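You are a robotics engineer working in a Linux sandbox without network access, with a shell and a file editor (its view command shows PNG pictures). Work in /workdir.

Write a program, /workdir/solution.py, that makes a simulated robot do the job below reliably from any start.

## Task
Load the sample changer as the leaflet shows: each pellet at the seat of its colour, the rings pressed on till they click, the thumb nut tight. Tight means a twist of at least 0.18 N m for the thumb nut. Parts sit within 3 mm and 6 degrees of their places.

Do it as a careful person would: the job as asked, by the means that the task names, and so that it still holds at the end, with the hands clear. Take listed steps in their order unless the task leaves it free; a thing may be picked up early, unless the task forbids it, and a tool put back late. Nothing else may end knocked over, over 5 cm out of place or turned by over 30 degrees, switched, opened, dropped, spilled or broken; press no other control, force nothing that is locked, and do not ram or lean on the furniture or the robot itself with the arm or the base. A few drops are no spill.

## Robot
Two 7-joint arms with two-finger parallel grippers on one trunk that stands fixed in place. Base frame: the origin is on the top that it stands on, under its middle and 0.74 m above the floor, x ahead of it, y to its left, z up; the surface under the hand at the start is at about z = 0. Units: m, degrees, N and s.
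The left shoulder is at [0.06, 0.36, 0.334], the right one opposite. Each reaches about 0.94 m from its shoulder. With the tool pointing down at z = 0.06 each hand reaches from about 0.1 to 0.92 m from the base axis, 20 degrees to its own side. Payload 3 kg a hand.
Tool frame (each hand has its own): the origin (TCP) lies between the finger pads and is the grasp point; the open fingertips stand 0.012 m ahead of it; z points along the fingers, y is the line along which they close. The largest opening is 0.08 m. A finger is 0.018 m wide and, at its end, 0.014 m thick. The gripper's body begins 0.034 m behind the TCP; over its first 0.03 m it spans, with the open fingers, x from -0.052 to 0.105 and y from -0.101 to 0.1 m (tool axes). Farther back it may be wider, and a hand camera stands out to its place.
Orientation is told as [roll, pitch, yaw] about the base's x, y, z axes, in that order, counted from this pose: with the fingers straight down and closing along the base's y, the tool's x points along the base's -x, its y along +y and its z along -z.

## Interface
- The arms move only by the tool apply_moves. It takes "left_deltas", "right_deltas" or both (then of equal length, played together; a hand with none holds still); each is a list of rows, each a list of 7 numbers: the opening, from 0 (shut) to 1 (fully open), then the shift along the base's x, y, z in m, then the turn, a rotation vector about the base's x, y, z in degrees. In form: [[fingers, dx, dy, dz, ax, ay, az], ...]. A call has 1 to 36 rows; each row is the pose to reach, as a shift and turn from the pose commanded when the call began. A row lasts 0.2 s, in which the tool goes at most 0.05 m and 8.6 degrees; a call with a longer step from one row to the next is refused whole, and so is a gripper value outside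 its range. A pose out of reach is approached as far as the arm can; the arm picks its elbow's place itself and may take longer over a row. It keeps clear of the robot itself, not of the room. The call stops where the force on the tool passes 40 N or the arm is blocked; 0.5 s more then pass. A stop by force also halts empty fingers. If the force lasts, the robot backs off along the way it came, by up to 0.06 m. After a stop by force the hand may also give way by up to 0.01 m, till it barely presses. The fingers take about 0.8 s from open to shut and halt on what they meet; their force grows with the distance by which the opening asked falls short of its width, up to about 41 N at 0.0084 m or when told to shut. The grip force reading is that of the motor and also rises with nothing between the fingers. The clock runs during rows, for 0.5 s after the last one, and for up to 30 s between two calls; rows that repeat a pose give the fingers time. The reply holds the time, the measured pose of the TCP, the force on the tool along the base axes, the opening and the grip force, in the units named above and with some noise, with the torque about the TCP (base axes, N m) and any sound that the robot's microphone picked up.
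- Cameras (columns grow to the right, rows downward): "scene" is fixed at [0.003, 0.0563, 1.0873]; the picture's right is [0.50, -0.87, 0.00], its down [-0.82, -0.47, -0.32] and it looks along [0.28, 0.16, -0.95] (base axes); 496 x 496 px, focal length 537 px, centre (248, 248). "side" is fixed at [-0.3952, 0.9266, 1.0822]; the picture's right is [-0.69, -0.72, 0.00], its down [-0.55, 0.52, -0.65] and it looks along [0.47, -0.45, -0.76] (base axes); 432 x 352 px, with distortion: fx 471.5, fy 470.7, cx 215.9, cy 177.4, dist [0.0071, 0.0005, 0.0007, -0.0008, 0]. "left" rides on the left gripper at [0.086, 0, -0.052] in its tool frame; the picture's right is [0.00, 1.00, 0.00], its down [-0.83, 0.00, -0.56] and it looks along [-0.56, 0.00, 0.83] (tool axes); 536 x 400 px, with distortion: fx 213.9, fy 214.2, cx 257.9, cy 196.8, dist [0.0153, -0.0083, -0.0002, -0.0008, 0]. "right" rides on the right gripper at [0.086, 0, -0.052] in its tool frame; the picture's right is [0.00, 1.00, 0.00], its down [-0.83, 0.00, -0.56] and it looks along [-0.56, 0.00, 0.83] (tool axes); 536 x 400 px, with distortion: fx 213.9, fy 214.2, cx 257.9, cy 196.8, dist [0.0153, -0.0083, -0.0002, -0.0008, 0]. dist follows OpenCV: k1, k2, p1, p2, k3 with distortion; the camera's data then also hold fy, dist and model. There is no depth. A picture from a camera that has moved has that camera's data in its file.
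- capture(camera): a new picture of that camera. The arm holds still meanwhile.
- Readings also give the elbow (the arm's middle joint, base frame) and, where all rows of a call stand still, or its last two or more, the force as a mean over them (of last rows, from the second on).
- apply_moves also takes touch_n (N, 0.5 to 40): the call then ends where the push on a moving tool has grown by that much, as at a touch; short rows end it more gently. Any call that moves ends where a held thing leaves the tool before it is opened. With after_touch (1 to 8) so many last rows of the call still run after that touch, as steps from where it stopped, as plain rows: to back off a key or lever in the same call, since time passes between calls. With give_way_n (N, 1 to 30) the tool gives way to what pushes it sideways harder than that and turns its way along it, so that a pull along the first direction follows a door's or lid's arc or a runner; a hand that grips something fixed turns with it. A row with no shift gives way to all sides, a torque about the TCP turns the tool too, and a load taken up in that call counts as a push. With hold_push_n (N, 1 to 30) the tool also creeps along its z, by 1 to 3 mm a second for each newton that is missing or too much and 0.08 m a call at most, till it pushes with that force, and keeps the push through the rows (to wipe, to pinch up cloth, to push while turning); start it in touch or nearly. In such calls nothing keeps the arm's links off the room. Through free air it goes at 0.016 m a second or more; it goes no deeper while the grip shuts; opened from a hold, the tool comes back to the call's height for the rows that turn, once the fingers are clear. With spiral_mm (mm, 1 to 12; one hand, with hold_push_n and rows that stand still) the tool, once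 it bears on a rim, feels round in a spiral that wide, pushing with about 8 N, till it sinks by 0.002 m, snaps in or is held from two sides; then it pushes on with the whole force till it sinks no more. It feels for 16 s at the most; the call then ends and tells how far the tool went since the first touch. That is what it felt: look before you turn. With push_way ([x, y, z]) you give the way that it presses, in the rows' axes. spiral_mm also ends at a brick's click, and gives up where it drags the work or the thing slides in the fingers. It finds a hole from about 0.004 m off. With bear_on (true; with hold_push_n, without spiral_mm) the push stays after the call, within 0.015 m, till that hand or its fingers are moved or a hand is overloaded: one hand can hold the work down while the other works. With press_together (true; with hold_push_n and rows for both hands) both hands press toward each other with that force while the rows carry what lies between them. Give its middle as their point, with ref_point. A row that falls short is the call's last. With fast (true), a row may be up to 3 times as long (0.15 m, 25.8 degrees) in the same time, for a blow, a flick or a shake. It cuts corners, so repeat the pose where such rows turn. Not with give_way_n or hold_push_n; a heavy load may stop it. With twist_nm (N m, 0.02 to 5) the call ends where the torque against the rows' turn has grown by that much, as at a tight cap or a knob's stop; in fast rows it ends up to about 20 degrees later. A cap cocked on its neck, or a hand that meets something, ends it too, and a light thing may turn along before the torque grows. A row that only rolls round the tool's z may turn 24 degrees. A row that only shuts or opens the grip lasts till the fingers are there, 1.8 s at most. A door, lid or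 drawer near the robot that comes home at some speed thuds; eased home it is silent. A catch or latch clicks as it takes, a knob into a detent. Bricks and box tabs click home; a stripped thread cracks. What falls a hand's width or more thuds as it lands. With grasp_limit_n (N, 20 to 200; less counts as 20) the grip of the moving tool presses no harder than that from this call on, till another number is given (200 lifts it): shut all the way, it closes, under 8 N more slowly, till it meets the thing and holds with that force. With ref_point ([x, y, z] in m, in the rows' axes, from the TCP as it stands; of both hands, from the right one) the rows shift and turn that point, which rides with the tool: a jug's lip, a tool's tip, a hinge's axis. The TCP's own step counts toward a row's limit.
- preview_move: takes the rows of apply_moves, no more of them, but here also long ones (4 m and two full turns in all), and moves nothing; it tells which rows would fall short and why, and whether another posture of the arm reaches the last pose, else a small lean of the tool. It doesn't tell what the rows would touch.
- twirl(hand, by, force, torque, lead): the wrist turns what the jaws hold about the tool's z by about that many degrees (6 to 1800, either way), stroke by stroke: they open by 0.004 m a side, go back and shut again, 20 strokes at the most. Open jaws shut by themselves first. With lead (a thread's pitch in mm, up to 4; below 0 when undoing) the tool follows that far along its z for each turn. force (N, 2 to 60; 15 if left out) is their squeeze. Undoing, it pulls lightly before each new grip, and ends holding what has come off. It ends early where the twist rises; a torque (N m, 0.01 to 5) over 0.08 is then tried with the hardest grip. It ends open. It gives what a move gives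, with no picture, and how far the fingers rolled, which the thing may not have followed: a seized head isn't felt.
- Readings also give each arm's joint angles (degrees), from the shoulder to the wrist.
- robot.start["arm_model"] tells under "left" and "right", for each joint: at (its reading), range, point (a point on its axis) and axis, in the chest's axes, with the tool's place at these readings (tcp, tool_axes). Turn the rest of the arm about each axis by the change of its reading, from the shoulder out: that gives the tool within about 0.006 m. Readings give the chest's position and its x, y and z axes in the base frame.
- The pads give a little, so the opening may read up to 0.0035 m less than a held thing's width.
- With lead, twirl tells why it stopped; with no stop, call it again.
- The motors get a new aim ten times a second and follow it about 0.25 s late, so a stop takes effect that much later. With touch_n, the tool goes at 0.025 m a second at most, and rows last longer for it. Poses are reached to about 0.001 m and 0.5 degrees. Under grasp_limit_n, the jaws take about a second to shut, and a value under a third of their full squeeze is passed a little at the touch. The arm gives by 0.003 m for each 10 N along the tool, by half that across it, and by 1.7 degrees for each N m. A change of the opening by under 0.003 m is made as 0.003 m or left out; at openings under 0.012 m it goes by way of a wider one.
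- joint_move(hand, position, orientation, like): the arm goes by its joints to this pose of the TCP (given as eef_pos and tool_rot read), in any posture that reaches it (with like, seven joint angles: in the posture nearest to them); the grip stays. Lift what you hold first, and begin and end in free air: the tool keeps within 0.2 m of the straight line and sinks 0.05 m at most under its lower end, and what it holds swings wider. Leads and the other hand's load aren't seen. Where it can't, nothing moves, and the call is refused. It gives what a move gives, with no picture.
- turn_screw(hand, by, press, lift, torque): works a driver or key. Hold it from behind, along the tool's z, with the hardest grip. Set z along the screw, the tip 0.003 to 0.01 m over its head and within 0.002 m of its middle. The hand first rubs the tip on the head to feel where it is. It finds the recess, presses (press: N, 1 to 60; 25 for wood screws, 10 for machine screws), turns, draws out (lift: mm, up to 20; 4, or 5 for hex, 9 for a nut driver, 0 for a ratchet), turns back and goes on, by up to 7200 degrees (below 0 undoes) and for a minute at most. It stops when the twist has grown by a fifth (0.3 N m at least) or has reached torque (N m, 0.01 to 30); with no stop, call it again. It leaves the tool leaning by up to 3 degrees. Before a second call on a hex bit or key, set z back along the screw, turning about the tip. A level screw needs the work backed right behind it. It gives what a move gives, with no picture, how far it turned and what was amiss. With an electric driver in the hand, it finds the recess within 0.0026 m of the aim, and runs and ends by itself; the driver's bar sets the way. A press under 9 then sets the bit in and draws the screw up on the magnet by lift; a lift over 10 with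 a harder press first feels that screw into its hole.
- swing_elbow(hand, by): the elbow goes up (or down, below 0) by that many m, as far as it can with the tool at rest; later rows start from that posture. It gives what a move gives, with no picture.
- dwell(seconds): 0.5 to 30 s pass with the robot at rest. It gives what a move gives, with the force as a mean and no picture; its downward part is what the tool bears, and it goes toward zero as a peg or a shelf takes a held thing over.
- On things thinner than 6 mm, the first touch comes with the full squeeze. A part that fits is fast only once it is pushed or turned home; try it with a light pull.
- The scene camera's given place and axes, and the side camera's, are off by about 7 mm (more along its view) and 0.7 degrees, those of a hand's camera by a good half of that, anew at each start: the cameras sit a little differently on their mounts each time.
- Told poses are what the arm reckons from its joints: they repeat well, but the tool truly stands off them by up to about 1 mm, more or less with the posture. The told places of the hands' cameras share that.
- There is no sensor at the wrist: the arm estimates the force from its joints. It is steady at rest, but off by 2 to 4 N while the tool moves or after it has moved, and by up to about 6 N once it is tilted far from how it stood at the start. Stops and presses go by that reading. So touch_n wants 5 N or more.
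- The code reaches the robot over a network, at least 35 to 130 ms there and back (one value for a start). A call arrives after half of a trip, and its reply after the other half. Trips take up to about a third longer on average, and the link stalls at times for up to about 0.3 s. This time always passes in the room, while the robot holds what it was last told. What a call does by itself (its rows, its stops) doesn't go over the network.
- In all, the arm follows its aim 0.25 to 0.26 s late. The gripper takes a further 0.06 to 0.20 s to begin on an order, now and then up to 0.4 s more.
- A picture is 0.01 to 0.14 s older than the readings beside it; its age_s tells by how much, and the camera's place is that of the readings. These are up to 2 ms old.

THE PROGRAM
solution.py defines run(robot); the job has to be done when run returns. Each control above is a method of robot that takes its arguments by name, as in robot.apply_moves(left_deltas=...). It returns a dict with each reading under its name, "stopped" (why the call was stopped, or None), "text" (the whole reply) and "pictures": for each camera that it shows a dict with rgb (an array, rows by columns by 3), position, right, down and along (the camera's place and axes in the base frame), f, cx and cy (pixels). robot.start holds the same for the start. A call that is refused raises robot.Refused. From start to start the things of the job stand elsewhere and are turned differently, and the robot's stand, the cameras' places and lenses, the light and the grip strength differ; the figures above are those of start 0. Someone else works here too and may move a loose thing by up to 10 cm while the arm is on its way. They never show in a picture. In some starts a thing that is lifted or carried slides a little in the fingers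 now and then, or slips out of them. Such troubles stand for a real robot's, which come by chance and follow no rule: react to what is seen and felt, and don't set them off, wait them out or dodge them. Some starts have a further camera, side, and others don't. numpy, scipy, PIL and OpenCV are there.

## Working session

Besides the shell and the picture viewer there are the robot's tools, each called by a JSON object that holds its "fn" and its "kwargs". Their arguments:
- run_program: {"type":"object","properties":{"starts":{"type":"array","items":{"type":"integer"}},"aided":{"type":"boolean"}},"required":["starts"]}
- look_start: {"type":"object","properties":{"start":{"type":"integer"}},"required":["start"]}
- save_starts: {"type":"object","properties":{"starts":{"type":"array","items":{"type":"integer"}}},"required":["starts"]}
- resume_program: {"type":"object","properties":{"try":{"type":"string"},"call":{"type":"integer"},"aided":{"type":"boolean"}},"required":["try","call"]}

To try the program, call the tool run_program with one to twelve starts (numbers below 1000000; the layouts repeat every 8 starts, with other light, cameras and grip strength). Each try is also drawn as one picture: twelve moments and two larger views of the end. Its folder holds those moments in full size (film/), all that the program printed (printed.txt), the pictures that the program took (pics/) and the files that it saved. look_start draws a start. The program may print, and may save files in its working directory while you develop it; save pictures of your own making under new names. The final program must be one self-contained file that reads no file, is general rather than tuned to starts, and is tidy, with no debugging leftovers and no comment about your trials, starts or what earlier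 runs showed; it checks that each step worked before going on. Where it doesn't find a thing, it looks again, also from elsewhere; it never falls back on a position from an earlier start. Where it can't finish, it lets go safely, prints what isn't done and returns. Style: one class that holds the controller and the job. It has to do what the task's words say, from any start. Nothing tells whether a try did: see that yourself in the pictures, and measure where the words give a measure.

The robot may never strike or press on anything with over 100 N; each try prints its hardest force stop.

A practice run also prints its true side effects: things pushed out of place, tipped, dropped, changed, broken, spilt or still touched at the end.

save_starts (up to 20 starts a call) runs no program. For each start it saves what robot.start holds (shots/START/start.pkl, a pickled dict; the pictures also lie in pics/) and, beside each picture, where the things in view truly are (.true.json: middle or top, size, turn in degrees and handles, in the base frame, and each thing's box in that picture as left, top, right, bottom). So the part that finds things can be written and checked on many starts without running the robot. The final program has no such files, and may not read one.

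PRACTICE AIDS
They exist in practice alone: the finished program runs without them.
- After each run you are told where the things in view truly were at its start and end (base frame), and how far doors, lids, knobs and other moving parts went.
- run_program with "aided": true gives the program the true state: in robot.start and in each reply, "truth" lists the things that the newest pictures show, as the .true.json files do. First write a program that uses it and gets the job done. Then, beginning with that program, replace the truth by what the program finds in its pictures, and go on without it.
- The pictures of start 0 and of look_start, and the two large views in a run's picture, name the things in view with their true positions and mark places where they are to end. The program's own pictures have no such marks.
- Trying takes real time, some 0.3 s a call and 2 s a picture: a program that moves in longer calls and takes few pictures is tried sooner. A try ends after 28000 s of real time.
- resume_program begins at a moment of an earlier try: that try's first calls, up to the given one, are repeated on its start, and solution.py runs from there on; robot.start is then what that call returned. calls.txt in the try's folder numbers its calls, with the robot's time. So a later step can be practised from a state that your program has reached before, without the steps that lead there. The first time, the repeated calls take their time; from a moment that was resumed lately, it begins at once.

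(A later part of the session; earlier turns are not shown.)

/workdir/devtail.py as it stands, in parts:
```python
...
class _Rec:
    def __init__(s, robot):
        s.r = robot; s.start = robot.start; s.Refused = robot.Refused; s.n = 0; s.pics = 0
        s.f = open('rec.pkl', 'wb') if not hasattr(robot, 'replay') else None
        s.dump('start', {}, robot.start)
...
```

```bash
cd /workdir && sed -i "s/s.f = open('rec.pkl', 'wb') if not hasattr(robot, 'replay') else None/s.f = open('rec.pkl', 'wb') if type(robot).__name__ != 'Replay' else None/" devtail.py && awk '/#393 /,/#441 /' runs/011_start2/log.txt | sed 's/F\[.*w0/w0/; s/colour=[a-z]* //; s/score.*error=[0-9.]*//' | cut -c1-150
```

```text
   #393 t589 r0.7 apply r n3 g0.62 d[ 0.   0.  44.5]  -> [374.6 225.7 108.9] [   0.1    0.7 -171.9] w0.0498  
 = fit_changer (view395, [0.4099 0.177  0.9527 0.    ]) -> ([0.4099 0.1771 0.9522 0.0004], 0.9828) cpu0.0
 = fit_part ((view395), ring) -> ([0.3735 0.2264 0.0435], 0.8416) cpu0.0
 = inspect (right, ring) -> ([-0.0001  0.0003 -0.    ], 0.8416) cpu0.1
 = choose (ring, (3, 4)) -> (right, {kind=ring foot=[-0.1016  0.0834  0.    ] }, 0.2618, 4) cpu2.0
> take (right, {kind=ring foot=[-0.1016  0.0834  0.    ] }, 0.2618, 4)
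   #396 t593 r1.3 apply r n1 g0.70 d[0. 0. 0.]  -> [374.8 225.8 109.1] [   0.1    0.7 -171.9] w0.0557  
   #397 t595 r0.9 joint l dq[ 5  2 -3  0 -3  1  2]  -> [445.2 436.7 378.7] [ 0.2  0.  33.6] w0.0342  
 = route (right, [ 0.1349 -1.1883  1.8576  2.2036  1.1256  1.1701  1.8064]) -> None cpu1.0
   #398 t598 r1.9 joint l dq[0 0 0 0 0 0 0]  -> [531.2 371.9 358.6] [ -1.5  -2.5 -57.8] w0.0342  
   #399 t601 r1.7 joint l dq[0 0 0 0 0 0 0]  -> [601.5 280.2 314. ] [   0.     0.  -148.1] w0.0342  
 = route (right, [-0.1386 -0.882   2.0017  2.1893  1.0548  1.1416 -3.3685]) -> None cpu0.9
   #400 t604 r1.3 joint l dq[ 2 -1 -2  0  1  0 -1]  -> [564.1 416.6 284.1] [ -8.   -2.2 -94.5] w0.0342  
   #401 t605 r0.9 joint l dq[ 3  4 -2  0 -4 -1  3]  -> [515.4 576.8 289.7] [  0.    0.1 -35.2] w0.0342  
 = route (right, [ 2.7972  0.6369 -0.906   2.2192  0.8044  0.94   -3.2289]) -> None cpu1.0
   #402 t608 r1.3 joint l dq[ 1 -2 -1  0  2  0 -1]  -> [566.5 414.9 281.2] [ -7.4  -1.7 -94.6] w0.0342  
   #403 t609 r1.0 joint l dq[0 0 0 0 0 0 0]  -> [602.2 281.  314. ] [   0.     0.  -147.9] w0.0342  
 = route (right, [-0.4855 -0.5376  2.4274  2.2219  0.487   0.8365 -3.4819]) -> None cpu0.9
! take the right arm finds no free way
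 = choose (ring, (3, 4)) -> (right, {kind=ring foot=[-0.1016  0.0834  0.    ] }, -0.5236, 4) cpu1.9
> take (right, {kind=ring foot=[-0.1016  0.0834  0.    ] }, -0.5236, 4)
   #404 t613 r1.7 apply r n1 g0.70 d[0. 0. 0.]  -> [374.7 225.7 109.1] [   0.1    0.7 -171.9] w0.0557  
 = route (right, [ 2.6806  0.5949 -0.6141  2.1289 -0.0039  0.92   -0.7069]) -> None cpu0.8
 = route (right, [-0.461  -0.5949  2.5275  2.1289 -0.0039  0.92   -0.7069]) -> None cpu0.9
 = route (right, [ 0.099  -1.186   1.9362  2.0733  0.8081  1.1823 -1.2566]) -> None cpu0.9
 = route (right, [ 2.6806  0.5949 -0.6141  2.1289 -0.0039  0.92   -0.7069]) -> None cpu0.8
! take the right arm finds no free way
 = choose (ring, (3, 4)) -> (right, {kind=ring foot=[-0.1016  0.0834  0.    ] }, -0.5236, 4) cpu1.9
> take (right, {kind=ring foot=[-0.1016  0.0834  0.    ] }, -0.5236, 4)
   #405 t619 r2.8 apply r n1 g0.70 d[0. 0. 0.]  -> [374.7 225.7 109.1] [   0.1    0.7 -171.9] w0.0557  
   #406 t622 r1.4 joint l dq[-1 -1  1  0  1 -1 -1]  -> [530.8 373.2 363.3] [ -1.   -3.1 -57.7] w0.0342  
   #407 t625 r1.3 joint l dq[ 5  2 -4  0 -3  2  3]  -> [444.7 436.2 379.4] [-0.1  0.2 33.6] w0.0342  
 = route (right, [-0.1083 -0.8351  2.1766  2.1135  0.4055  0.9809 -0.9948]) -> None cpu1.0
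 = route (right, [-0.1083 -0.8351  2.1766  2.1135  0.4055  0.9809 -0.9948]) -> None cpu1.0
 = route (right, [-0.5881 -0.589   2.6234  2.0733  0.0057  0.9948 -0.576 ]) -> None cpu1.1
   #408 t630 r2.4 joint l dq[ 2  1 -1  0 -1  1  1]  -> [448.6 285.4 426.6] [ 0.  -0.3 11.5] w0.0342  
   #409 t631 r0.9 joint l dq[0 1 0 0 0 0 1]  -> [398.  150.9 464.5] [-0.1 -0.2 -9.8] w0.0342  
 = route (right, [ 2.6806  0.5949 -0.6141  2.1289 -0.0039  0.92   -0.7069]) -> None cpu0.8
! take the right arm finds no free way
 = choose (ring, (3, 4)) -> (left, {kind=ring foot=[-0.1016  0.0834  0.    ] }, 0.2618, 4) cpu1.9
> take (left, {kind=ring foot=[-0.1016  0.0834  0.    ] }, 0.2618, 4)
   #410 t635 r1.8 apply l n1 g0.70 d[0. 0. 0.]  -> [398.  151.  464.4] [ -0.2  -0.1 -10.3] w0.0563  
 = route (right, [ 1.5865 -0.8983  0.5195  2.422   0.3989  1.5498  1.3321]) -> None cpu0.8
 = route (right, [ 1.9702 -0.5891  0.4262  2.3823  0.2398  1.3132 -0.839 ]) -> None cpu0.8
 = route (right, [ 1.0231 -0.73    0.9672  2.0516  0.5812  1.5617 -1.8804]) -> None cpu0.8
 = route (right, [ 0.691  -1.0978 -0.3592  2.7036 -0.3188  1.5117  1.2083]) -> 2 cpu0.3
   #411 t640 r3.0 joint r dq[0 0 0 0 0 0 1]  -> [237.8 157.3 104.5] [  0.   -0.2 123.9] w0.0557  
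   #412 t643 r1.3 joint r dq[ 1  0 -1  0  1  0  0]  -> [142.3  35.   94.8] [ 0.1 -0.2 57.3] w0.0557  
   #413 t645 r1.1 joint r dq[-2  0  2  0  1  0 -1]  -> [321.1 -96.1 282. ] [-4.9 -5.4  8.8] w0.0557  
   #414 t646 r1.0 joint r dq[ 2 -1 -2  0 -1  1  2]  -> [ 309.8 -316.7  395.8] [  0.2   0.  -38.1] w0.0557  
 = route (left, [ 0.6003  0.5793  1.4013  2.8013 -1.4059  0.8443 -3.543 ]) -> None cpu1.9
 = route (left, [-2.3342  0.797  -1.27    2.8216  1.2202  0.581   0.9948]) -> None cpu2.0
 = route (left, [ 0.8074 -0.797   1.8716  2.8216  1.2202  0.581   0.9948]) -> None cpu1.7
 = route (left, [ 0.4125 -0.3419  2.1521  2.8166  2.0203  0.094  -1.1432]) -> None cpu1.8
! take the left arm finds no free way
 = choose (ring, (3, 4)) -> (left, {kind=ring foot=[-0.1016  0.0834  0.    ] }, -0.5236, 4) cpu2.1
> take (left, {kind=ring foot=[-0.1016  0.0834  0.    ] }, -0.5236, 4)
   #415 t657 r4.6 apply l n1 g0.70 d[0. 0. 0.]  -> [398.  150.8 464.4] [ -0.2  -0.1 -10.3] w0.0563  
 = route (left, [-0.0472 -0.1865  2.4017  2.7603 -0.6706  0.5786 -0.5149]) -> None cpu1.6
 = route (left, [ 0.5723 -0.4663  1.9563  2.7988 -0.0027  0.463  -0.9861]) -> None cpu1.8
 = route (left, [ 0.8481  0.9253  1.3712  2.6686 -1.4518  1.4393 -0.0785]) -> None cpu2.0
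 = route (left, [ 1.4795  0.2165  0.8066  2.7178 -1.0067  0.7853 -0.288 ]) -> None cpu2.1
! take the left arm finds no free way
 = choose (ring, (3, 4)) -> (left, {kind=ring foot=[-0.1016  0.0834  0.    ] }, -0.5236, 4) cpu2.2
> take (left, {kind=ring foot=[-0.1016  0.0834  0.    ] }, -0.5236, 4)
   #416 t667 r4.8 apply l n1 g0.70 d[0. 0. 0.]  -> [398.  150.8 464.4] [ -0.2  -0.1 -10.3] w0.0563  
 = route (left, [ 0.3558 -0.3022  2.0624  2.784  -0.4103  0.5021 -0.6981]) -> None cpu2.0
 = route (left, [ 0.694  -0.6367  1.9477  2.7844  0.4049  0.501  -1.2741]) -> None cpu2.2
 = route (left, [ 0.767   1.3499  1.4219  2.6664 -1.6365  1.829  -0.0698]) -> None cpu2.2
 = route (left, [-0.2994 -0.1853  2.6372  2.7103 -0.579   0.6565 -0.4538]) -> None cpu1.7
! take the left arm finds no free way
 = choose (ring, (3, 4)) -> (left, {kind=ring foot=[-0.1016  0.0834  0.    ] }, -0.5236, 4) cpu2.2
> take (left, {kind=ring foot=[-0.1016  0.0834  0.    ] }, -0.5236, 4)
   #417 t678 r4.7 apply l n1 g0.70 d[0. 0. 0.]  -> [398.  150.8 464.4] [ -0.2  -0.1 -10.3] w0.0563  
 = route (left, [ 1.0591  0.447   1.1956  2.6921 -1.2008  1.0027 -0.1745]) -> None cpu1.9
 = route (left, [ 1.9068  0.1567  0.3967  2.7305 -0.9127  0.7102 -0.3491]) -> None cpu2.2
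 = route (left, [-2.3776  0.9109 -1.2211  2.6849  0.8031  0.7656 -1.4399]) -> None cpu2.2
 = route (left, [ 0.764  -0.9109  1.9205  2.6849  0.8031  0.7656 -1.4399]) -> None cpu2.0
! take the left arm finds no free way
 = choose (ring, (3, 4)) -> (left, {kind=ring foot=[-0.1016  0.0834  0.    ] }, -0.5236, 4) cpu2.2
> take (left, {kind=ring foot=[-0.1016  0.0834  0.    ] }, -0.5236, 4)
   #418 t690 r4.6 apply l n1 g0.70 d[0. 0. 0.]  -> [398.  150.8 464.4] [ -0.2  -0.1 -10.3] w0.0563  
 = route (left, [ 2.3723  0.1414 -0.0533  2.7407 -0.8349  0.6594 -0.4014]) -> None cpu2.1
 = route (left, [-2.2533 -0.7806 -1.8013  2.673  -1.3851  1.3067 -0.096 ]) -> 3 cpu0.3
   #419 t694 r2.1 joint l dq[ 0 -1  0  0  1  0  0]  -> [518.  395.8 299.7] [15.1 16.4  2. ] w0.0563  
   #420 t697 r1.4 joint l dq[ 4 -1 -5  0  1 -1 -1]  -> [388.2 738.5 289. ] [30.3 27.7 23.4] w0.0563  
   #421 t698 r0.9 joint l dq[ 4  0 -4  0  0  0  0]  -> [ 39.  887.3 462.1] [44.2 31.6 50.1] w0.0563  
   #422 t701 r1.1 joint l dq[-1  0  1  0  0  0  0]  -> [-252.   720.5  475.2] [49.4 30.5 90.2] w0.0563  
   #423 t703 r1.2 joint l dq[ 2  0 -1  0 -1  1  0]  -> [-377.   440.6  425.5] [ 43.7  29.2 121.7] w0.0563  
   #424 t705 r1.1 joint l dq[0 0 0 0 0 0 0]  -> [-321.4  200.   302.9] [ 30.1  32.4 144.3] w0.0563  
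   #425 t706 r0.7 joint l dq[-1  3  0  0  1 -2  0]  -> [-241.9  108.7  184.1] [ 15.6  30.6 152.8] w0.0563  
   #426 t708 r0.8 joint l dq[ 1  3 -1  0  2 -3 -1]  -> [-127.5   92.3   65.5] [  0.1  29.8 160.2] w0.0563  
 = take_stock (view428) left {'cup': 1, 'pellet': 0, 'ring': 2, 'spacer': 1, 'cover': 1, 'nut': 1}
 = fit_part ((view428), ring) -> ([-0.0998  0.0879  0.0005], 0.886) cpu0.0
   #429 t711 r0.9 apply l n1 g0.70 d[ 13.5   0.3 -20.9] {'touch_n': 8} -> [-113.9   93.8   44.9] [  0.   30.3 160. ] w0.0563  
   #430 t713 r1.1 apply l n8 g0.70 d[ 14.1  -5.9 -26.4] {'touch_n': 8} -> [-99.7  87.   18.4] [  0.1  29.9 160.2] w0.0563  
 = fit_part ((view432), ring) -> ([-0.0997  0.088  -0.0001], 0.6074) cpu0.0
   #433 t716 r1.3 apply l n1 g0.00 d[0. 0. 0.]  -> [-99.7  87.   18.3] [  0.1  29.9 160.2] w0.0417  
   #434 t717 r1.4 apply l n4 g0.00 d[-26.   10.3  47.9]  -> [-125.5   97.3   66.1] [  0.1  29.9 160.2] w0.0417  
> place (left)
 = route (left, [-0.3515  0.2386  0.7501  2.5585 -1.7385  0.419  -0.9687]) -> 4 cpu0.6
   #435 t719 r2.2 joint l dq[-1  2  0  0  1 -2 -1]  -> [-295.3   72.2  206.5] [ 23.3  26.  157.4] w0.0417  
   #436 t721 r1.4 joint l dq[0 0 0 0 0 0 0]  -> [-444.2  195.2  360.5] [ 41.5  20.4 147. ] w0.0417  
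   #437 t723 r2.5 joint l dq[0 0 0 0 0 0 0]  -> [-286.6  717.4  405.3] [39.1 23.2 66.9] w0.0417  
   #438 t725 r1.8 joint l dq[-1  0  1  0  0  0  0]  -> [223.3 796.3 429.4] [ 38.4  34.9 -11.2] w0.0417  
   #439 t727 r2.2 joint l dq[-1  0  1  0  0  0  0]  -> [460.7 585.3 214.1] [ 32.   27.7 -41.1] w0.0417  
   #440 t730 r2.6 joint l dq[ 2 -1 -3  0  0 -1  0]  -> [468.4 159.6 107.3] [   0.3   29.8 -169.7] w0.0417  
 = measure_grip (view442, {kind=ring grip=[ 0.0094 -0.     -0.0158 -0.5236] site=4 tries=1}) -> ([ 0.01    0.0006 -0.0159 -0.5317], 0.6575) cpu0.1
 = fit_changer (view442, [0.4099 0.1771 0.9522 0.    ]) -> ([0.4096 0.1761 0.9593 0.0002], 1) cpu0.0
   #443 t733 r2.0 apply l n2 g0.00 d[  0.   -0.7 -34.2] {'touch_n': 8} -> [469.  158.9  72.8] [  -0.2   30.4 -169.9] w0.0417  
   #444 t734 r0.9 apply l n1 g0.00 d[-0.7 -0.   0.3] {'touch_n': 8} -> [467.1 159.   72.8] [   0.    30.9 -169.9] w0.0417  
   #445 t736 r1.4 apply l n1 g0.00 d[ 1.2 -0.1  0.3] {'touch_n': 8} -> [468.8 157.7  73.2] [  -0.1   30.4 -169.9] w0.0417  
   #446 t738 r2.9 apply l n15 g0.00 d[  0.    0.  -14.9] {'touch_n': 8} -> [468.6 158.4  67.3] [  -0.1   30.4 -169.9] w0.0417 STOP stopped in row 9 (l
   #447 t745 r11.7 apply l n1 g0.00 d[0. 0. 0.] {'hold_push_n': 10, 'spiral_mm': 3, 'push_way': [0, 0, -1]} -> [466.6 158.5  64.4] [   0.    31.2 -169
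   #448 t749 r6.0 apply l n19 g0.00 d[  0.   0. -18.] {'touch_n': 32} -> [467.3 158.7  60.2] [  -0.1   31.7 -169.8] w0.0417 STOP stopped in row 16 (le
   #449 t750 r1.8 apply l n2 g0.00 d[0. 0. 6.]  -> [466.2 158.6  65.4] [  -0.3   31.2 -169.9] w0.0417  
   #450 t751 r1.0 apply l n1 g0.62 d[0. 0. 0.]  -> [466.3 158.6  65.5] [  -0.3   31.2 -169.9] w0.0498  
   #451 t752 r0.7 apply l n4 g0.62 d[ 0.  0. 45.]  -> [466.  158.2 111.2] [  -0.3   31.1 -169.9] w0.0498  
 = fit_changer (view453, [0.4096 0.1761 0.9593 0.    ]) -> ([0.4093 0.176  0.9589 0.0001], 1) cpu0.0
 = fit_part ((view453), ring) -> ([0.4686 0.1583 0.0441], 0.7046) cpu0.0
 = inspect (left, ring) -> ([0.001  0.0003 0.0006], 0.7046) cpu0.0
 = choose (ring, (3)) -> (right, {kind=ring foot=[0.0186 0.0907 0.    ] }, 0.2618, 3) cpu1.4
> take (right, {kind=ring foot=[0.0186 0.0907 0.    ] }, 0.2618, 3)
   #454 t756 r1.2 apply r n1 g0.70 d[0. 0. 0.]  -> [ 310.  -316.2  395.7] [  0.1  -0.1 -38. ] w0.0557  
   #455 t758 r1.0 joint l dq[ 2  0 -2  0  1  0  0]  -> [558.3 328.6 178.6] [   6.8   30.6 -114.4] w0.0498  
   #456 t759 r0.9 joint l dq[ 15   0 -15   0   0   0   0]  -> [549.9 483.9 237.1] [  8.7  18.8 -66.5] w0.0498  
   #457 t761 r1.1 joint l dq[-2  0  2  0  1  0  0]  -> [514.9 576.  290. ] [ -0.1   0.1 -28. ] w0.0498  
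 = route (right, [ 0.2743  1.1694  1.2915  2.2584 -1.133   1.1728 -1.8675]) -> 2 cpu0.1
   #458 t763 r1.3 joint r dq[-1  0  1  0  0  0  0]  -> [ 360.9 -239.6  339.7] [-35.6  17.2  32.4] w0.0557  
   #459 t766 r1.5 joint r dq[ 5  0 -5  0  0  0  0]  -> [ 326.4 -118.9  184. ] [ 28.7  44.9 148.4] w0.0557  
   #460 t768 r1.2 joint r dq[ 1 -1 -1  0  1  0  0]  -> [151.4  14.8  92.7] [  27.7  -14.9 -132.7] w0.0557  
   #461 t769 r1.0 joint r dq[ 1 -2 -1  0  2 -2 -1]  -> [ 25.5 102.9  70.9] [   0.2  -15.  -120. ] w0.0557  
 = take_stock (view463) right {'cup': 1, 'pellet': 0, 'ring': 1, 'spacer': 1, 'cover': 1, 'nut': 1}
 = fit_part ((view463), ring) -> ([ 0.0193  0.0916 -0.0003], 0.9706) cpu0.0
   #464 t772 r1.1 apply r n1 g0.70 d[ -2.2  -4.6 -24.3] {'touch_n': 8} -> [23.3 97.9 46.8] [   0.1  -15.  -120. ] w0.0557  
   #465 t774 r1.2 apply r n8 g0.70 d[ -4.   -6.3 -29.1] {'touch_n': 8} -> [19.5 92.2 17.4] [   0.1  -15.  -120.1] w0.0557  
 = fit_part ((view467), ring) -> ([ 0.0194  0.0915 -0.0004], 0.9457) cpu0.0
   #468 t777 r1.5 apply r n1 g0.00 d[0. 0. 0.]  -> [19.3 92.3 17.4] [  -0.3  -15.1 -120. ] w0.0414  
   #469 t779 r1.7 apply r n4 g0.00 d[ 7.1 11.6 53.4]  -> [ 26.9 103.4  71.5] [  -0.3  -15.1 -119.9] w0.0414  
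> place (right)
 = route (right, [ 0.4796  0.6279  0.543   1.855  -0.5375  1.0335 -3.3947]) -> 3 cpu0.2
   #470 t781 r2.0 joint r dq[ 0 -1  0  0  1  0  0]  -> [137.  107.6  90.3] [   1.1  -20.3 -108.9] w0.0414  
   #471 t783 r2.2 joint r dq[0 0 0 0 0 0 0]  -> [340.3 115.2 125.1] [ -0.8 -18.4 -94.6] w0.0414  
   #472 t784 r1.1 joint r dq[-1  0  1  0 -1  0  0]  -> [410.2 115.8 105.9] [  0.1 -15.  -89.9] w0.0414  
 = measure_grip (view474, {kind=ring grip=[-0.004   0.     -0.0173  0.2618] site=3 tries=1}) -> ([-0.0032  0.0002 -0.0178  0.2593], 0.8746) cpu0.1
 = fit_changer (view474, [0.4093 0.176  0.9589 0.    ]) -> ([0.4103 0.1773 0.9503 0.0001], 0.974) cpu0.0
   #475 t787 r2.2 apply r n2 g0.00 d[  0.5   2.3 -33.7] {'touch_n': 8} -> [410.7 118.2  73. ] [  0.2 -15.  -89.9] w0.0414  
   #476 t788 r1.0 apply r n1 g0.00 d[-0.1 -0.4 -0.7] {'touch_n': 8} -> [411.2 118.   72. ] [ -0.4 -14.9 -89.8] w0.0414  
   #477 t789 r0.8 apply r n1 g0.00 d[-0.6 -0.2  0.3] {'touch_n': 8} -> [409.9 116.9  71.9] [  0.2 -14.5 -89.9] w0.0414  
   #478 t792 r5.2 apply r n15 g0.00 d[  0.    0.  -14.4] {'touch_n': 8} -> [410.4 118.1  63. ] [  0.2 -14.5 -89.9] w0.0414 STOP stopped in row 15 (rig
   #479 t796 r6.7 apply r n19 g0.00 d[  0.   0. -18.] {'touch_n': 32} -> [410.6 118.5  58.3] [  0.4 -14.3 -90.2] w0.0412 STOP stopped in row 16 (right
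   #480 t797 r1.9 apply r n2 g0.00 d[0. 0. 6.]  -> [410.2 117.   63.4] [  0.3 -14.8 -90.1] w0.0412  
   #481 t798 r1.4 apply r n1 g0.62 d[0. 0. 0.]  -> [410.4 116.8  64.6] [  0.3 -14.8 -90.2] w0.0501  
   #482 t799 r0.9 apply r n3 g0.62 d[ 0.   0.  44.5]  -> [410.4 116.8 108.2] [  0.3 -14.7 -90.1] w0.0501  
 = fit_changer (view484, [0.4103 0.1773 0.9503 0.    ]) -> ([0.4102 0.1775 0.9504 0.0003], 0.9756) cpu0.0
 = fit_part ((view484), ring) -> ([0.4108 0.1172 0.0437], 0.8256) cpu0.0
 = inspect (right, ring) -> ([0.0001 0.0006 0.0002], 0.8256) cpu0.1
 = choose (spacer, (5)) -> (right, {kind=spacer foot=[0.2829 0.0947 0.    ] }, 0, 5) cpu0.4
> take (right, {kind=spacer foot=[0.2829 0.0947 0.    ] }, 0, 5)
   #485 t802 r0.9 apply r n1 g0.45 d[0. 0. 0.]  -> [410.5 116.7 109. ] [  0.3 -14.8 -90.2] w0.0361  
 = route (right, [ 1.1111  0.3297  0.0036  2.3722 -0.0027  0.4397 -3.3183]) -> 2 cpu0.1
   #486 t804 r0.9 joint r dq[-2  0  2  0 -1  0  1]  -> [323.4 115.  107.2] [ -0.3  -9.1 -96.9] w0.0361  
   #487 t805 r0.8 joint r dq[-4  0  3  0 -3  0  2]  -> [283.   94.8  87.6] [   0.    -0.1 -106. ] w0.0361  
 = take_stock (view489) right {'cup': 1, 'pellet': 0, 'ring': 0, 'spacer': 1, 'cover': 1, 'nut': 1}
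 = fit_part ((view489), spacer) -> ([0.2829 0.0954 0.0001], 0.8446) cpu0.0
   #490 t808 r1.1 apply r n1 g0.45 d[ -0.1   0.6 -25.2] {'touch_n': 8} -> [283.2  95.3  62.5] [   0.     0.2 -105.9] w0.0361  
   #491 t810 r1.2 apply r n8 g0.45 d[ -0.3   0.1 -30.4] {'touch_n': 8} -> [282.9  95.7  31.5] [   0.     0.2 -105.9] w0.0361  
 = fit_part ((view493), spacer) -> ([ 0.2833  0.0956 -0.0001], 0.7635) cpu0.0
   #494 t812 r0.8 apply r n1 g0.00 d[0. 0. 0.]  -> [282.8  95.6  31.4] [   0.     0.2 -105.9] w0.0210  
   #495 t814 r1.5 apply r n4 g0.00 d[ 0.1 -0.2 55.7]  -> [282.6  95.4  87.2] [  -0.1    0.  -105.9] w0.0207  
> place (right)
 = route (right, [ 0.9905  0.4983  0.0032  1.8566 -0.0022  0.7867 -3.3183]) -> 2 cpu0.1
   #496 t815 r1.4 joint r dq[-1  0  1  0 -1  0  1]  -> [347.1 142.6 142. ] [   0.3   -0.1 -109.6] w0.0207  
   #497 t816 r1.5 joint r dq[-2  0  3  0 -2  0  1]  -> [410.4 177.5 152.5] [   0.1   -0.1 -113.1] w0.0207  
 = measure_grip (view499, {kind=spacer grip=[-0.      0.     -0.0315  0.    ] site=5 tries=1}) -> ([-0.0002  0.0003 -0.0314  0.0122], 0.8715) cpu0.1
 = fit_changer (view499, [0.4102 0.1775 0.9504 0.    ]) -> ([0.4101 0.1772 0.9511 0.0005], 0.9846) cpu0.0
   #500 t819 r1.6 apply r n1 g0.00 d[ -0.4   0.1 -26.5] {'touch_n': 8} -> [410.2 177.7 126.1] [  -0.3   -0.7 -113. ] w0.0207  
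   #501 t820 r0.7 apply r n1 g0.00 d[-0.3 -0.2  0.3] {'touch_n': 8} -> [409.9 178.  126. ] [   0.2   -0.6 -113. ] w0.0207  
   #502 t821 r0.7 apply r n1 g0.00 d[ 0.  -0.5  0.4] {'touch_n': 8} -> [409.6 176.7 126.9] [   0.2   -0.6 -113. ] w0.0207  
   #503 t824 r3.2 apply r n12 g0.00 d[  0.   0. -12.] {'touch_n': 8} -> [409.7 177.2 115.1] [   0.2   -0.6 -113. ] w0.0207  
   #504 t828 r5.3 apply r n17 g0.00 d[  0.    0.  -49.4] {'touch_n': 8} -> [410.  177.2  65.8] [   0.2   -0.6 -113. ] w0.0207  
   #505 t830 r3.6 apply r n9 g0.00 d[ 0.   0.  -8.1] {'touch_n': 8} -> [410.  177.2  61.4] [   0.2   -0.6 -113. ] w0.0207 STOP stopped in row 9 (right
   #506 t832 r1.4 apply r n1 g0.38 d[0. 0. 0.]  -> [410.1 177.1  61.3] [   0.2   -0.6 -113. ] w0.0297  
   #507 t834 r1.1 apply r n7 g0.38 d[ 0.   0.  91.2]  -> [409.7 176.5 152.1] [   0.2   -0.6 -113. ] w0.0297  
 = fit_changer (view509, [0.4101 0.1772 0.9511 0.    ]) -> ([0.41   0.1771 0.9516 0.0002], 0.9923) cpu0.0
 = fit_part ((view509), spacer) -> ([0.4102 0.1771 0.0299], 0.6351) cpu0.0
 = inspect (right, spacer) -> ([ 0.0001  0.     -0.0004], 0.6351) cpu0.0
 = choose (cover, (5)) -> (right, {kind=cover foot=[ 0.1757 -0.0266  0.    ] }, 0, 5) cpu0.4
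> take (right, {kind=cover foot=[ 0.1757 -0.0266  0.    ] }, 0, 5)
   #510 t837 r0.8 apply r n1 g0.57 d[0. 0. 0.]  -> [409.7 176.9 153.1] [   0.2   -0.6 -113. ] w0.0456  
   #511 t839 r1.2 joint r dq[1 0 0 0 0 0 0]  -> [281.6 101.2 105.7] [   0.3    0.  -153.4] w0.0456  
   #512 t840 r1.0 joint r dq[ 1  0 -1  0 -1  0  1]  -> [175.8 -26.3  73. ] [ -0.3   0.2 164.9] w0.0456  
 = take_stock (view514) right {'cup': 1, 'pellet': 0, 'ring': 0, 'spacer': 0, 'cover': 1, 'nut': 1}
 = fit_part ((view514), cover) -> ([ 0.1767 -0.0273  0.0001], 0.9479) cpu0.0
   #515 t843 r0.9 apply r n1 g0.57 d[  0.8  -1.1 -24.9] {'touch_n': 8} -> [176.4 -28.4  47.8] [  0.   -0.3 165. ] w0.0456  
   #516 t846 r1.0 apply r n8 g0.57 d[  0.3   1.1 -29.7] {'touch_n': 8} -> [176.9 -26.3  18.3] [  0.3   0.  165. ] w0.0456  
 = fit_part ((view518), cover) -> ([ 0.1768 -0.0276  0.0003], 0.762) cpu0.0
   #519 t848 r0.9 apply r n1 g0.00 d[0. 0. 0.]  -> [176.4 -27.   18.4] [  0.4   0.  165. ] w0.0314  
   #520 t849 r1.6 apply r n4 g0.00 d[ 0.3 -0.3 54.7]  -> [177.3 -27.7  73.3] [  0.4   0.  165. ] w0.0314  
> place (right)
 = route (right, [ 0.9901  0.5201  0.0034  1.8607 -0.0025  0.7608 -2.69  ]) -> 2 cpu0.3
   #521 t851 r2.6 joint r dq[-3  0  3  0 -2  0  1]  -> [300.  163.7 156.9] [  -4.4    5.5 -157.4] w0.0314  
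   #522 t853 r1.4 joint r dq[ 2  0 -2  0  2  0 -1]  -> [410.2 176.8 138.6] [  -0.1   -0.1 -149.1] w0.0314  
 = measure_grip (view524, {kind=cover grip=[-0.0005  0.     -0.0181  0.    ] site=5 tries=1}) -> ([ 0.0002  0.0001 -0.0185 -0.021 ], 0.6669) cpu0.1
 = fit_changer (view524, [0.41   0.1771 0.9516 0.    ]) -> ([0.4101 0.1771 0.9516 0.0002], 0.7312) cpu0.0
   #525 t856 r1.8 apply r n1 g0.00 d[ -0.4   0.5 -25.6] {'touch_n': 8} -> [409.6 177.4 113.1] [   0.1    1.  -148.6] w0.0314  
   #526 t857 r0.9 apply r n1 g0.00 d[ 0.2 -0.2  0.4] {'touch_n': 8} -> [409.6 177.2 114.1] [   0.     1.7 -149.1] w0.0314  
   #527 t857 r0.9 apply r n1 g0.00 d[ 0.2 -0.  -0.6] {'touch_n': 8} -> [409.7 177.3 113.1] [   0.1    0.9 -149.2] w0.0314  
   #528 t860 r2.8 apply r n12 g0.00 d[  0.   0. -12.] {'touch_n': 8} -> [410.1 177.6 101.8] [   0.1    1.  -149.1] w0.0314  
   #529 t862 r1.7 apply r n5 g0.00 d[  0.   0. -15.] {'touch_n': 8} -> [410.1 177.9  86.6] [   0.1    1.  -149.1] w0.0314  
   #530 t864 r3.0 apply r n8 g0.00 d[ 0.   0.  -7.8] {'touch_n': 8} -> [410.  177.7  82.5] [   0.1    0.9 -149.1] w0.0314 STOP stopped in row 8 (right
   #531 t865 r1.0 apply r n1 g0.50 d[0. 0. 0.]  -> [410.  177.6  82.4] [   0.1    0.9 -149.1] w0.0395  
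   #532 t867 r0.8 apply r n4 g0.50 d[ 0.   0.  56.3]  -> [409.9 176.9 138.5] [   0.1    0.9 -149.1] w0.0395  
 = fit_changer (view534, [0.4101 0.1771 0.9516 0.    ]) -> ([0.4102 0.1773 0.9517 0.0002], 0.692) cpu0.0
 = fit_part ((view534), cover) -> ([0.411  0.178  0.0649], 0.6763) cpu0.0
 = inspect (right, cover) -> ([0.0008 0.0006 0.0006], 0.6763) cpu0.0
 = choose (nut, (5)) -> (left, {kind=nut foot=[ 0.0519 -0.1033  0.    ] }, 0, 5) cpu0.9
> take (left, {kind=nut foot=[ 0.0519 -0.1033  0.    ] }, 0, 5)
   #535 t870 r1.0 apply l n1 g0.55 d[0. 0. 0.]  -> [514.9 576.  289.7] [  0.    0.2 -28.1] w0.0437  
 = route (right, [ 1.6568  0.076   0.5615  2.0754 -0.048   1.0023 -0.6908]) -> None cpu0.8
 = route (right, [ 1.6618 -0.3707  0.7144  2.3721  0.2738  1.0713 -2.1681]) -> None cpu0.9
 = route (right, [ 1.0231 -0.73    0.9672  2.0516  0.5812  1.5617 -1.8804]) -> None cpu1.1
 = route (right, [ 1.9702 -0.5891  0.4262  2.3823  0.2398  1.3132 -0.839 ]) -> None cpu1.0
   #536 t875 r2.4 joint r dq[-4  0  4  0 -1  0  1]  -> [468.4  58.4 293. ] [   4.8    1.9 -138.8] w0.0395  
   #537 t877 r1.1 joint r dq[-2  0  2  0  1  0 -1]  -> [468.4 -88.2 392.9] [  -0.1    0.2 -129. ] w0.0395  
 = route (left, [-2.688  -0.6106 -2.1334  2.4291 -1.0108  0.6095 -1.8522]) -> None cpu2.2
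   #538 t881 r2.3 joint r dq[0 0 0 0 0 0 0]  -> [204.7   4.2 449.2] [   0.1    0.2 -159.4] w0.0395  
 = route (left, [ 0.0797  1.5767  1.4336  2.3848 -1.6749  1.4811 -1.6428]) -> 2 cpu0.1
   #539 t883 r1.3 joint l dq[-1  1  1  0 -1  0  0]  -> [467.  272.6 149.8] [ -25.9    1.8 -104.3] w0.0437  
   #540 t885 r0.9 joint l dq[ 0 -2 -1  0  1 -1 -1]  -> [310.1  49.5 123.1] [ -21.2   -9.3 -176.8] w0.0437  
   #541 t886 r0.8 joint l dq[ 0 -4 -1  0  2 -3  0]  -> [202.8 -40.9  90.5] [-10.6  -7.  151.6] w0.0437  
   #542 t887 r1.0 joint l dq[ 1 -5 -1  0  3 -4  0]  -> [  51.5 -103.3   71.2] [ -0.2   0.  124.4] w0.0437  
 = take_stock (view544) left {'cup': 1, 'pellet': 0, 'ring': 0, 'spacer': 0, 'cover': 0, 'nut': 1}
 = fit_part ((view544), nut) -> ([ 0.0512 -0.1047  0.0005], 0.6351) cpu0.0
   #545 t890 r1.1 apply l n1 g0.55 d[ -0.5  -1.5 -24.7] {'touch_n': 8} -> [  51.5 -105.    46.4] [ -0.1   0.  124.5] w0.0437  
   #546 t892 r1.2 apply l n8 g0.55 d[ -0.3   0.3 -29.9] {'touch_n': 8} -> [  50.6 -105.1   16.9] [ -0.1   0.  124.5] w0.0437  
 = fit_part ((view548), nut) -> ([ 0.0513 -0.1052  0.0008], 0.7132) cpu0.0
   #549 t894 r0.8 apply l n1 g0.00 d[0. 0. 0.]  -> [  50.7 -105.    16.9] [ -0.1   0.  124.5] w0.0286  
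   #550 t896 r1.6 apply l n4 g0.00 d[ 0.5  0.3 54.6]  -> [  51.5 -104.    70.8] [ -0.1   0.  124.5] w0.0286  
> place (left)
   #551 t898 r3.6 joint r dq[-2  0  1  0  1  0 -1]  -> [ 319.7 -102.4  453.2] [ -0.2   0.  110.4] w0.0395  
 = route (left, [ 0.4748 -0.073   0.006   2.7439  0.001   0.4707 -1.6428]) -> 3 cpu0.1
   #552 t900 r2.7 joint l dq[ 1 -1 -1  0  1 -1 -1]  -> [178.5 -69.1 103.8] [ -0.1  -0.1 170.5] w0.0286  
   #553 t902 r2.7 joint l dq[0 0 0 0 0 0 0]  -> [444.5  66.4 129.5] [ -11.5   10.2 -162.5] w0.0286  
   #554 t904 r5.4 joint l dq[ 0  0  0  0 -1  0  0]  -> [410.3 177.4 143.8] [  -0.1    0.3 -121.8] w0.0286  
 = measure_grip (view556, {kind=nut grip=[-0.0005 -0.     -0.0161  0.    ] site=5 tries=1}) -> ([-0.0002  0.0006 -0.0164  0.0067], 0.8878) cpu0.1
 = fit_changer (view556, [0.4102 0.1773 0.9517 0.    ]) -> ([0.4101 0.1766 0.9587 0.0002], 0.7581) cpu0.0
   #557 t908 r3.2 apply l n2 g0.00 d[ -0.5  -0.4 -32.1] {'touch_n': 8} -> [409.3 176.9 111.3] [   0.2   -0.5 -121.6] w0.0286  
   #558 t908 r1.0 apply l n1 g0.00 d[ 0.3 -0.1  0.1] {'touch_n': 8} -> [409.9 176.8 111.2] [   0.2   -0.5 -122.1] w0.0286  
   #559 t909 r1.4 apply l n1 g0.00 d[-0.3  0.   0.2] {'touch_n': 8} -> [409.9 176.6 111.2] [  -0.2   -0.7 -121.6] w0.0286  
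> screw_on (left, [0.4096 0.1768 0.0987])
Traceback (most recent call last):
  File "solution.py", line 1615, in run
    job.run()
    ~~~~~~~^^
  File "solution.py", line 1514, in run
    self.load(kind)
    ~~~~~~~~~^^^^^^
  File "solution.py", line 1504, in load
    self.place(next(arm for arm in self.arms.values() if arm.held))
    ~~~~~~~~~~^^^^^^^^^^^^^^^^^^^^^^^^^^^^^^^^^^^^^^^^^^^^^^^^^^^^^
  File "solution.py", line 1577, in g
    try: r = fn(self, *a, **k)
             ~~^^^^^^^^^^^^^^^
  File "solution.py", line 1469, in place
    return self.screw_on(arm, pos)
           ~~~~~~~~~~~~~^^^^^^^^^^
  File "solution.py", line 1577, in g
    try: r = fn(self, *a, **k)
             ~~^^^^^^^^^^^^^^^
  File "solution.py", line 1482, in screw_on
    raise SystemExit
SystemExit
```

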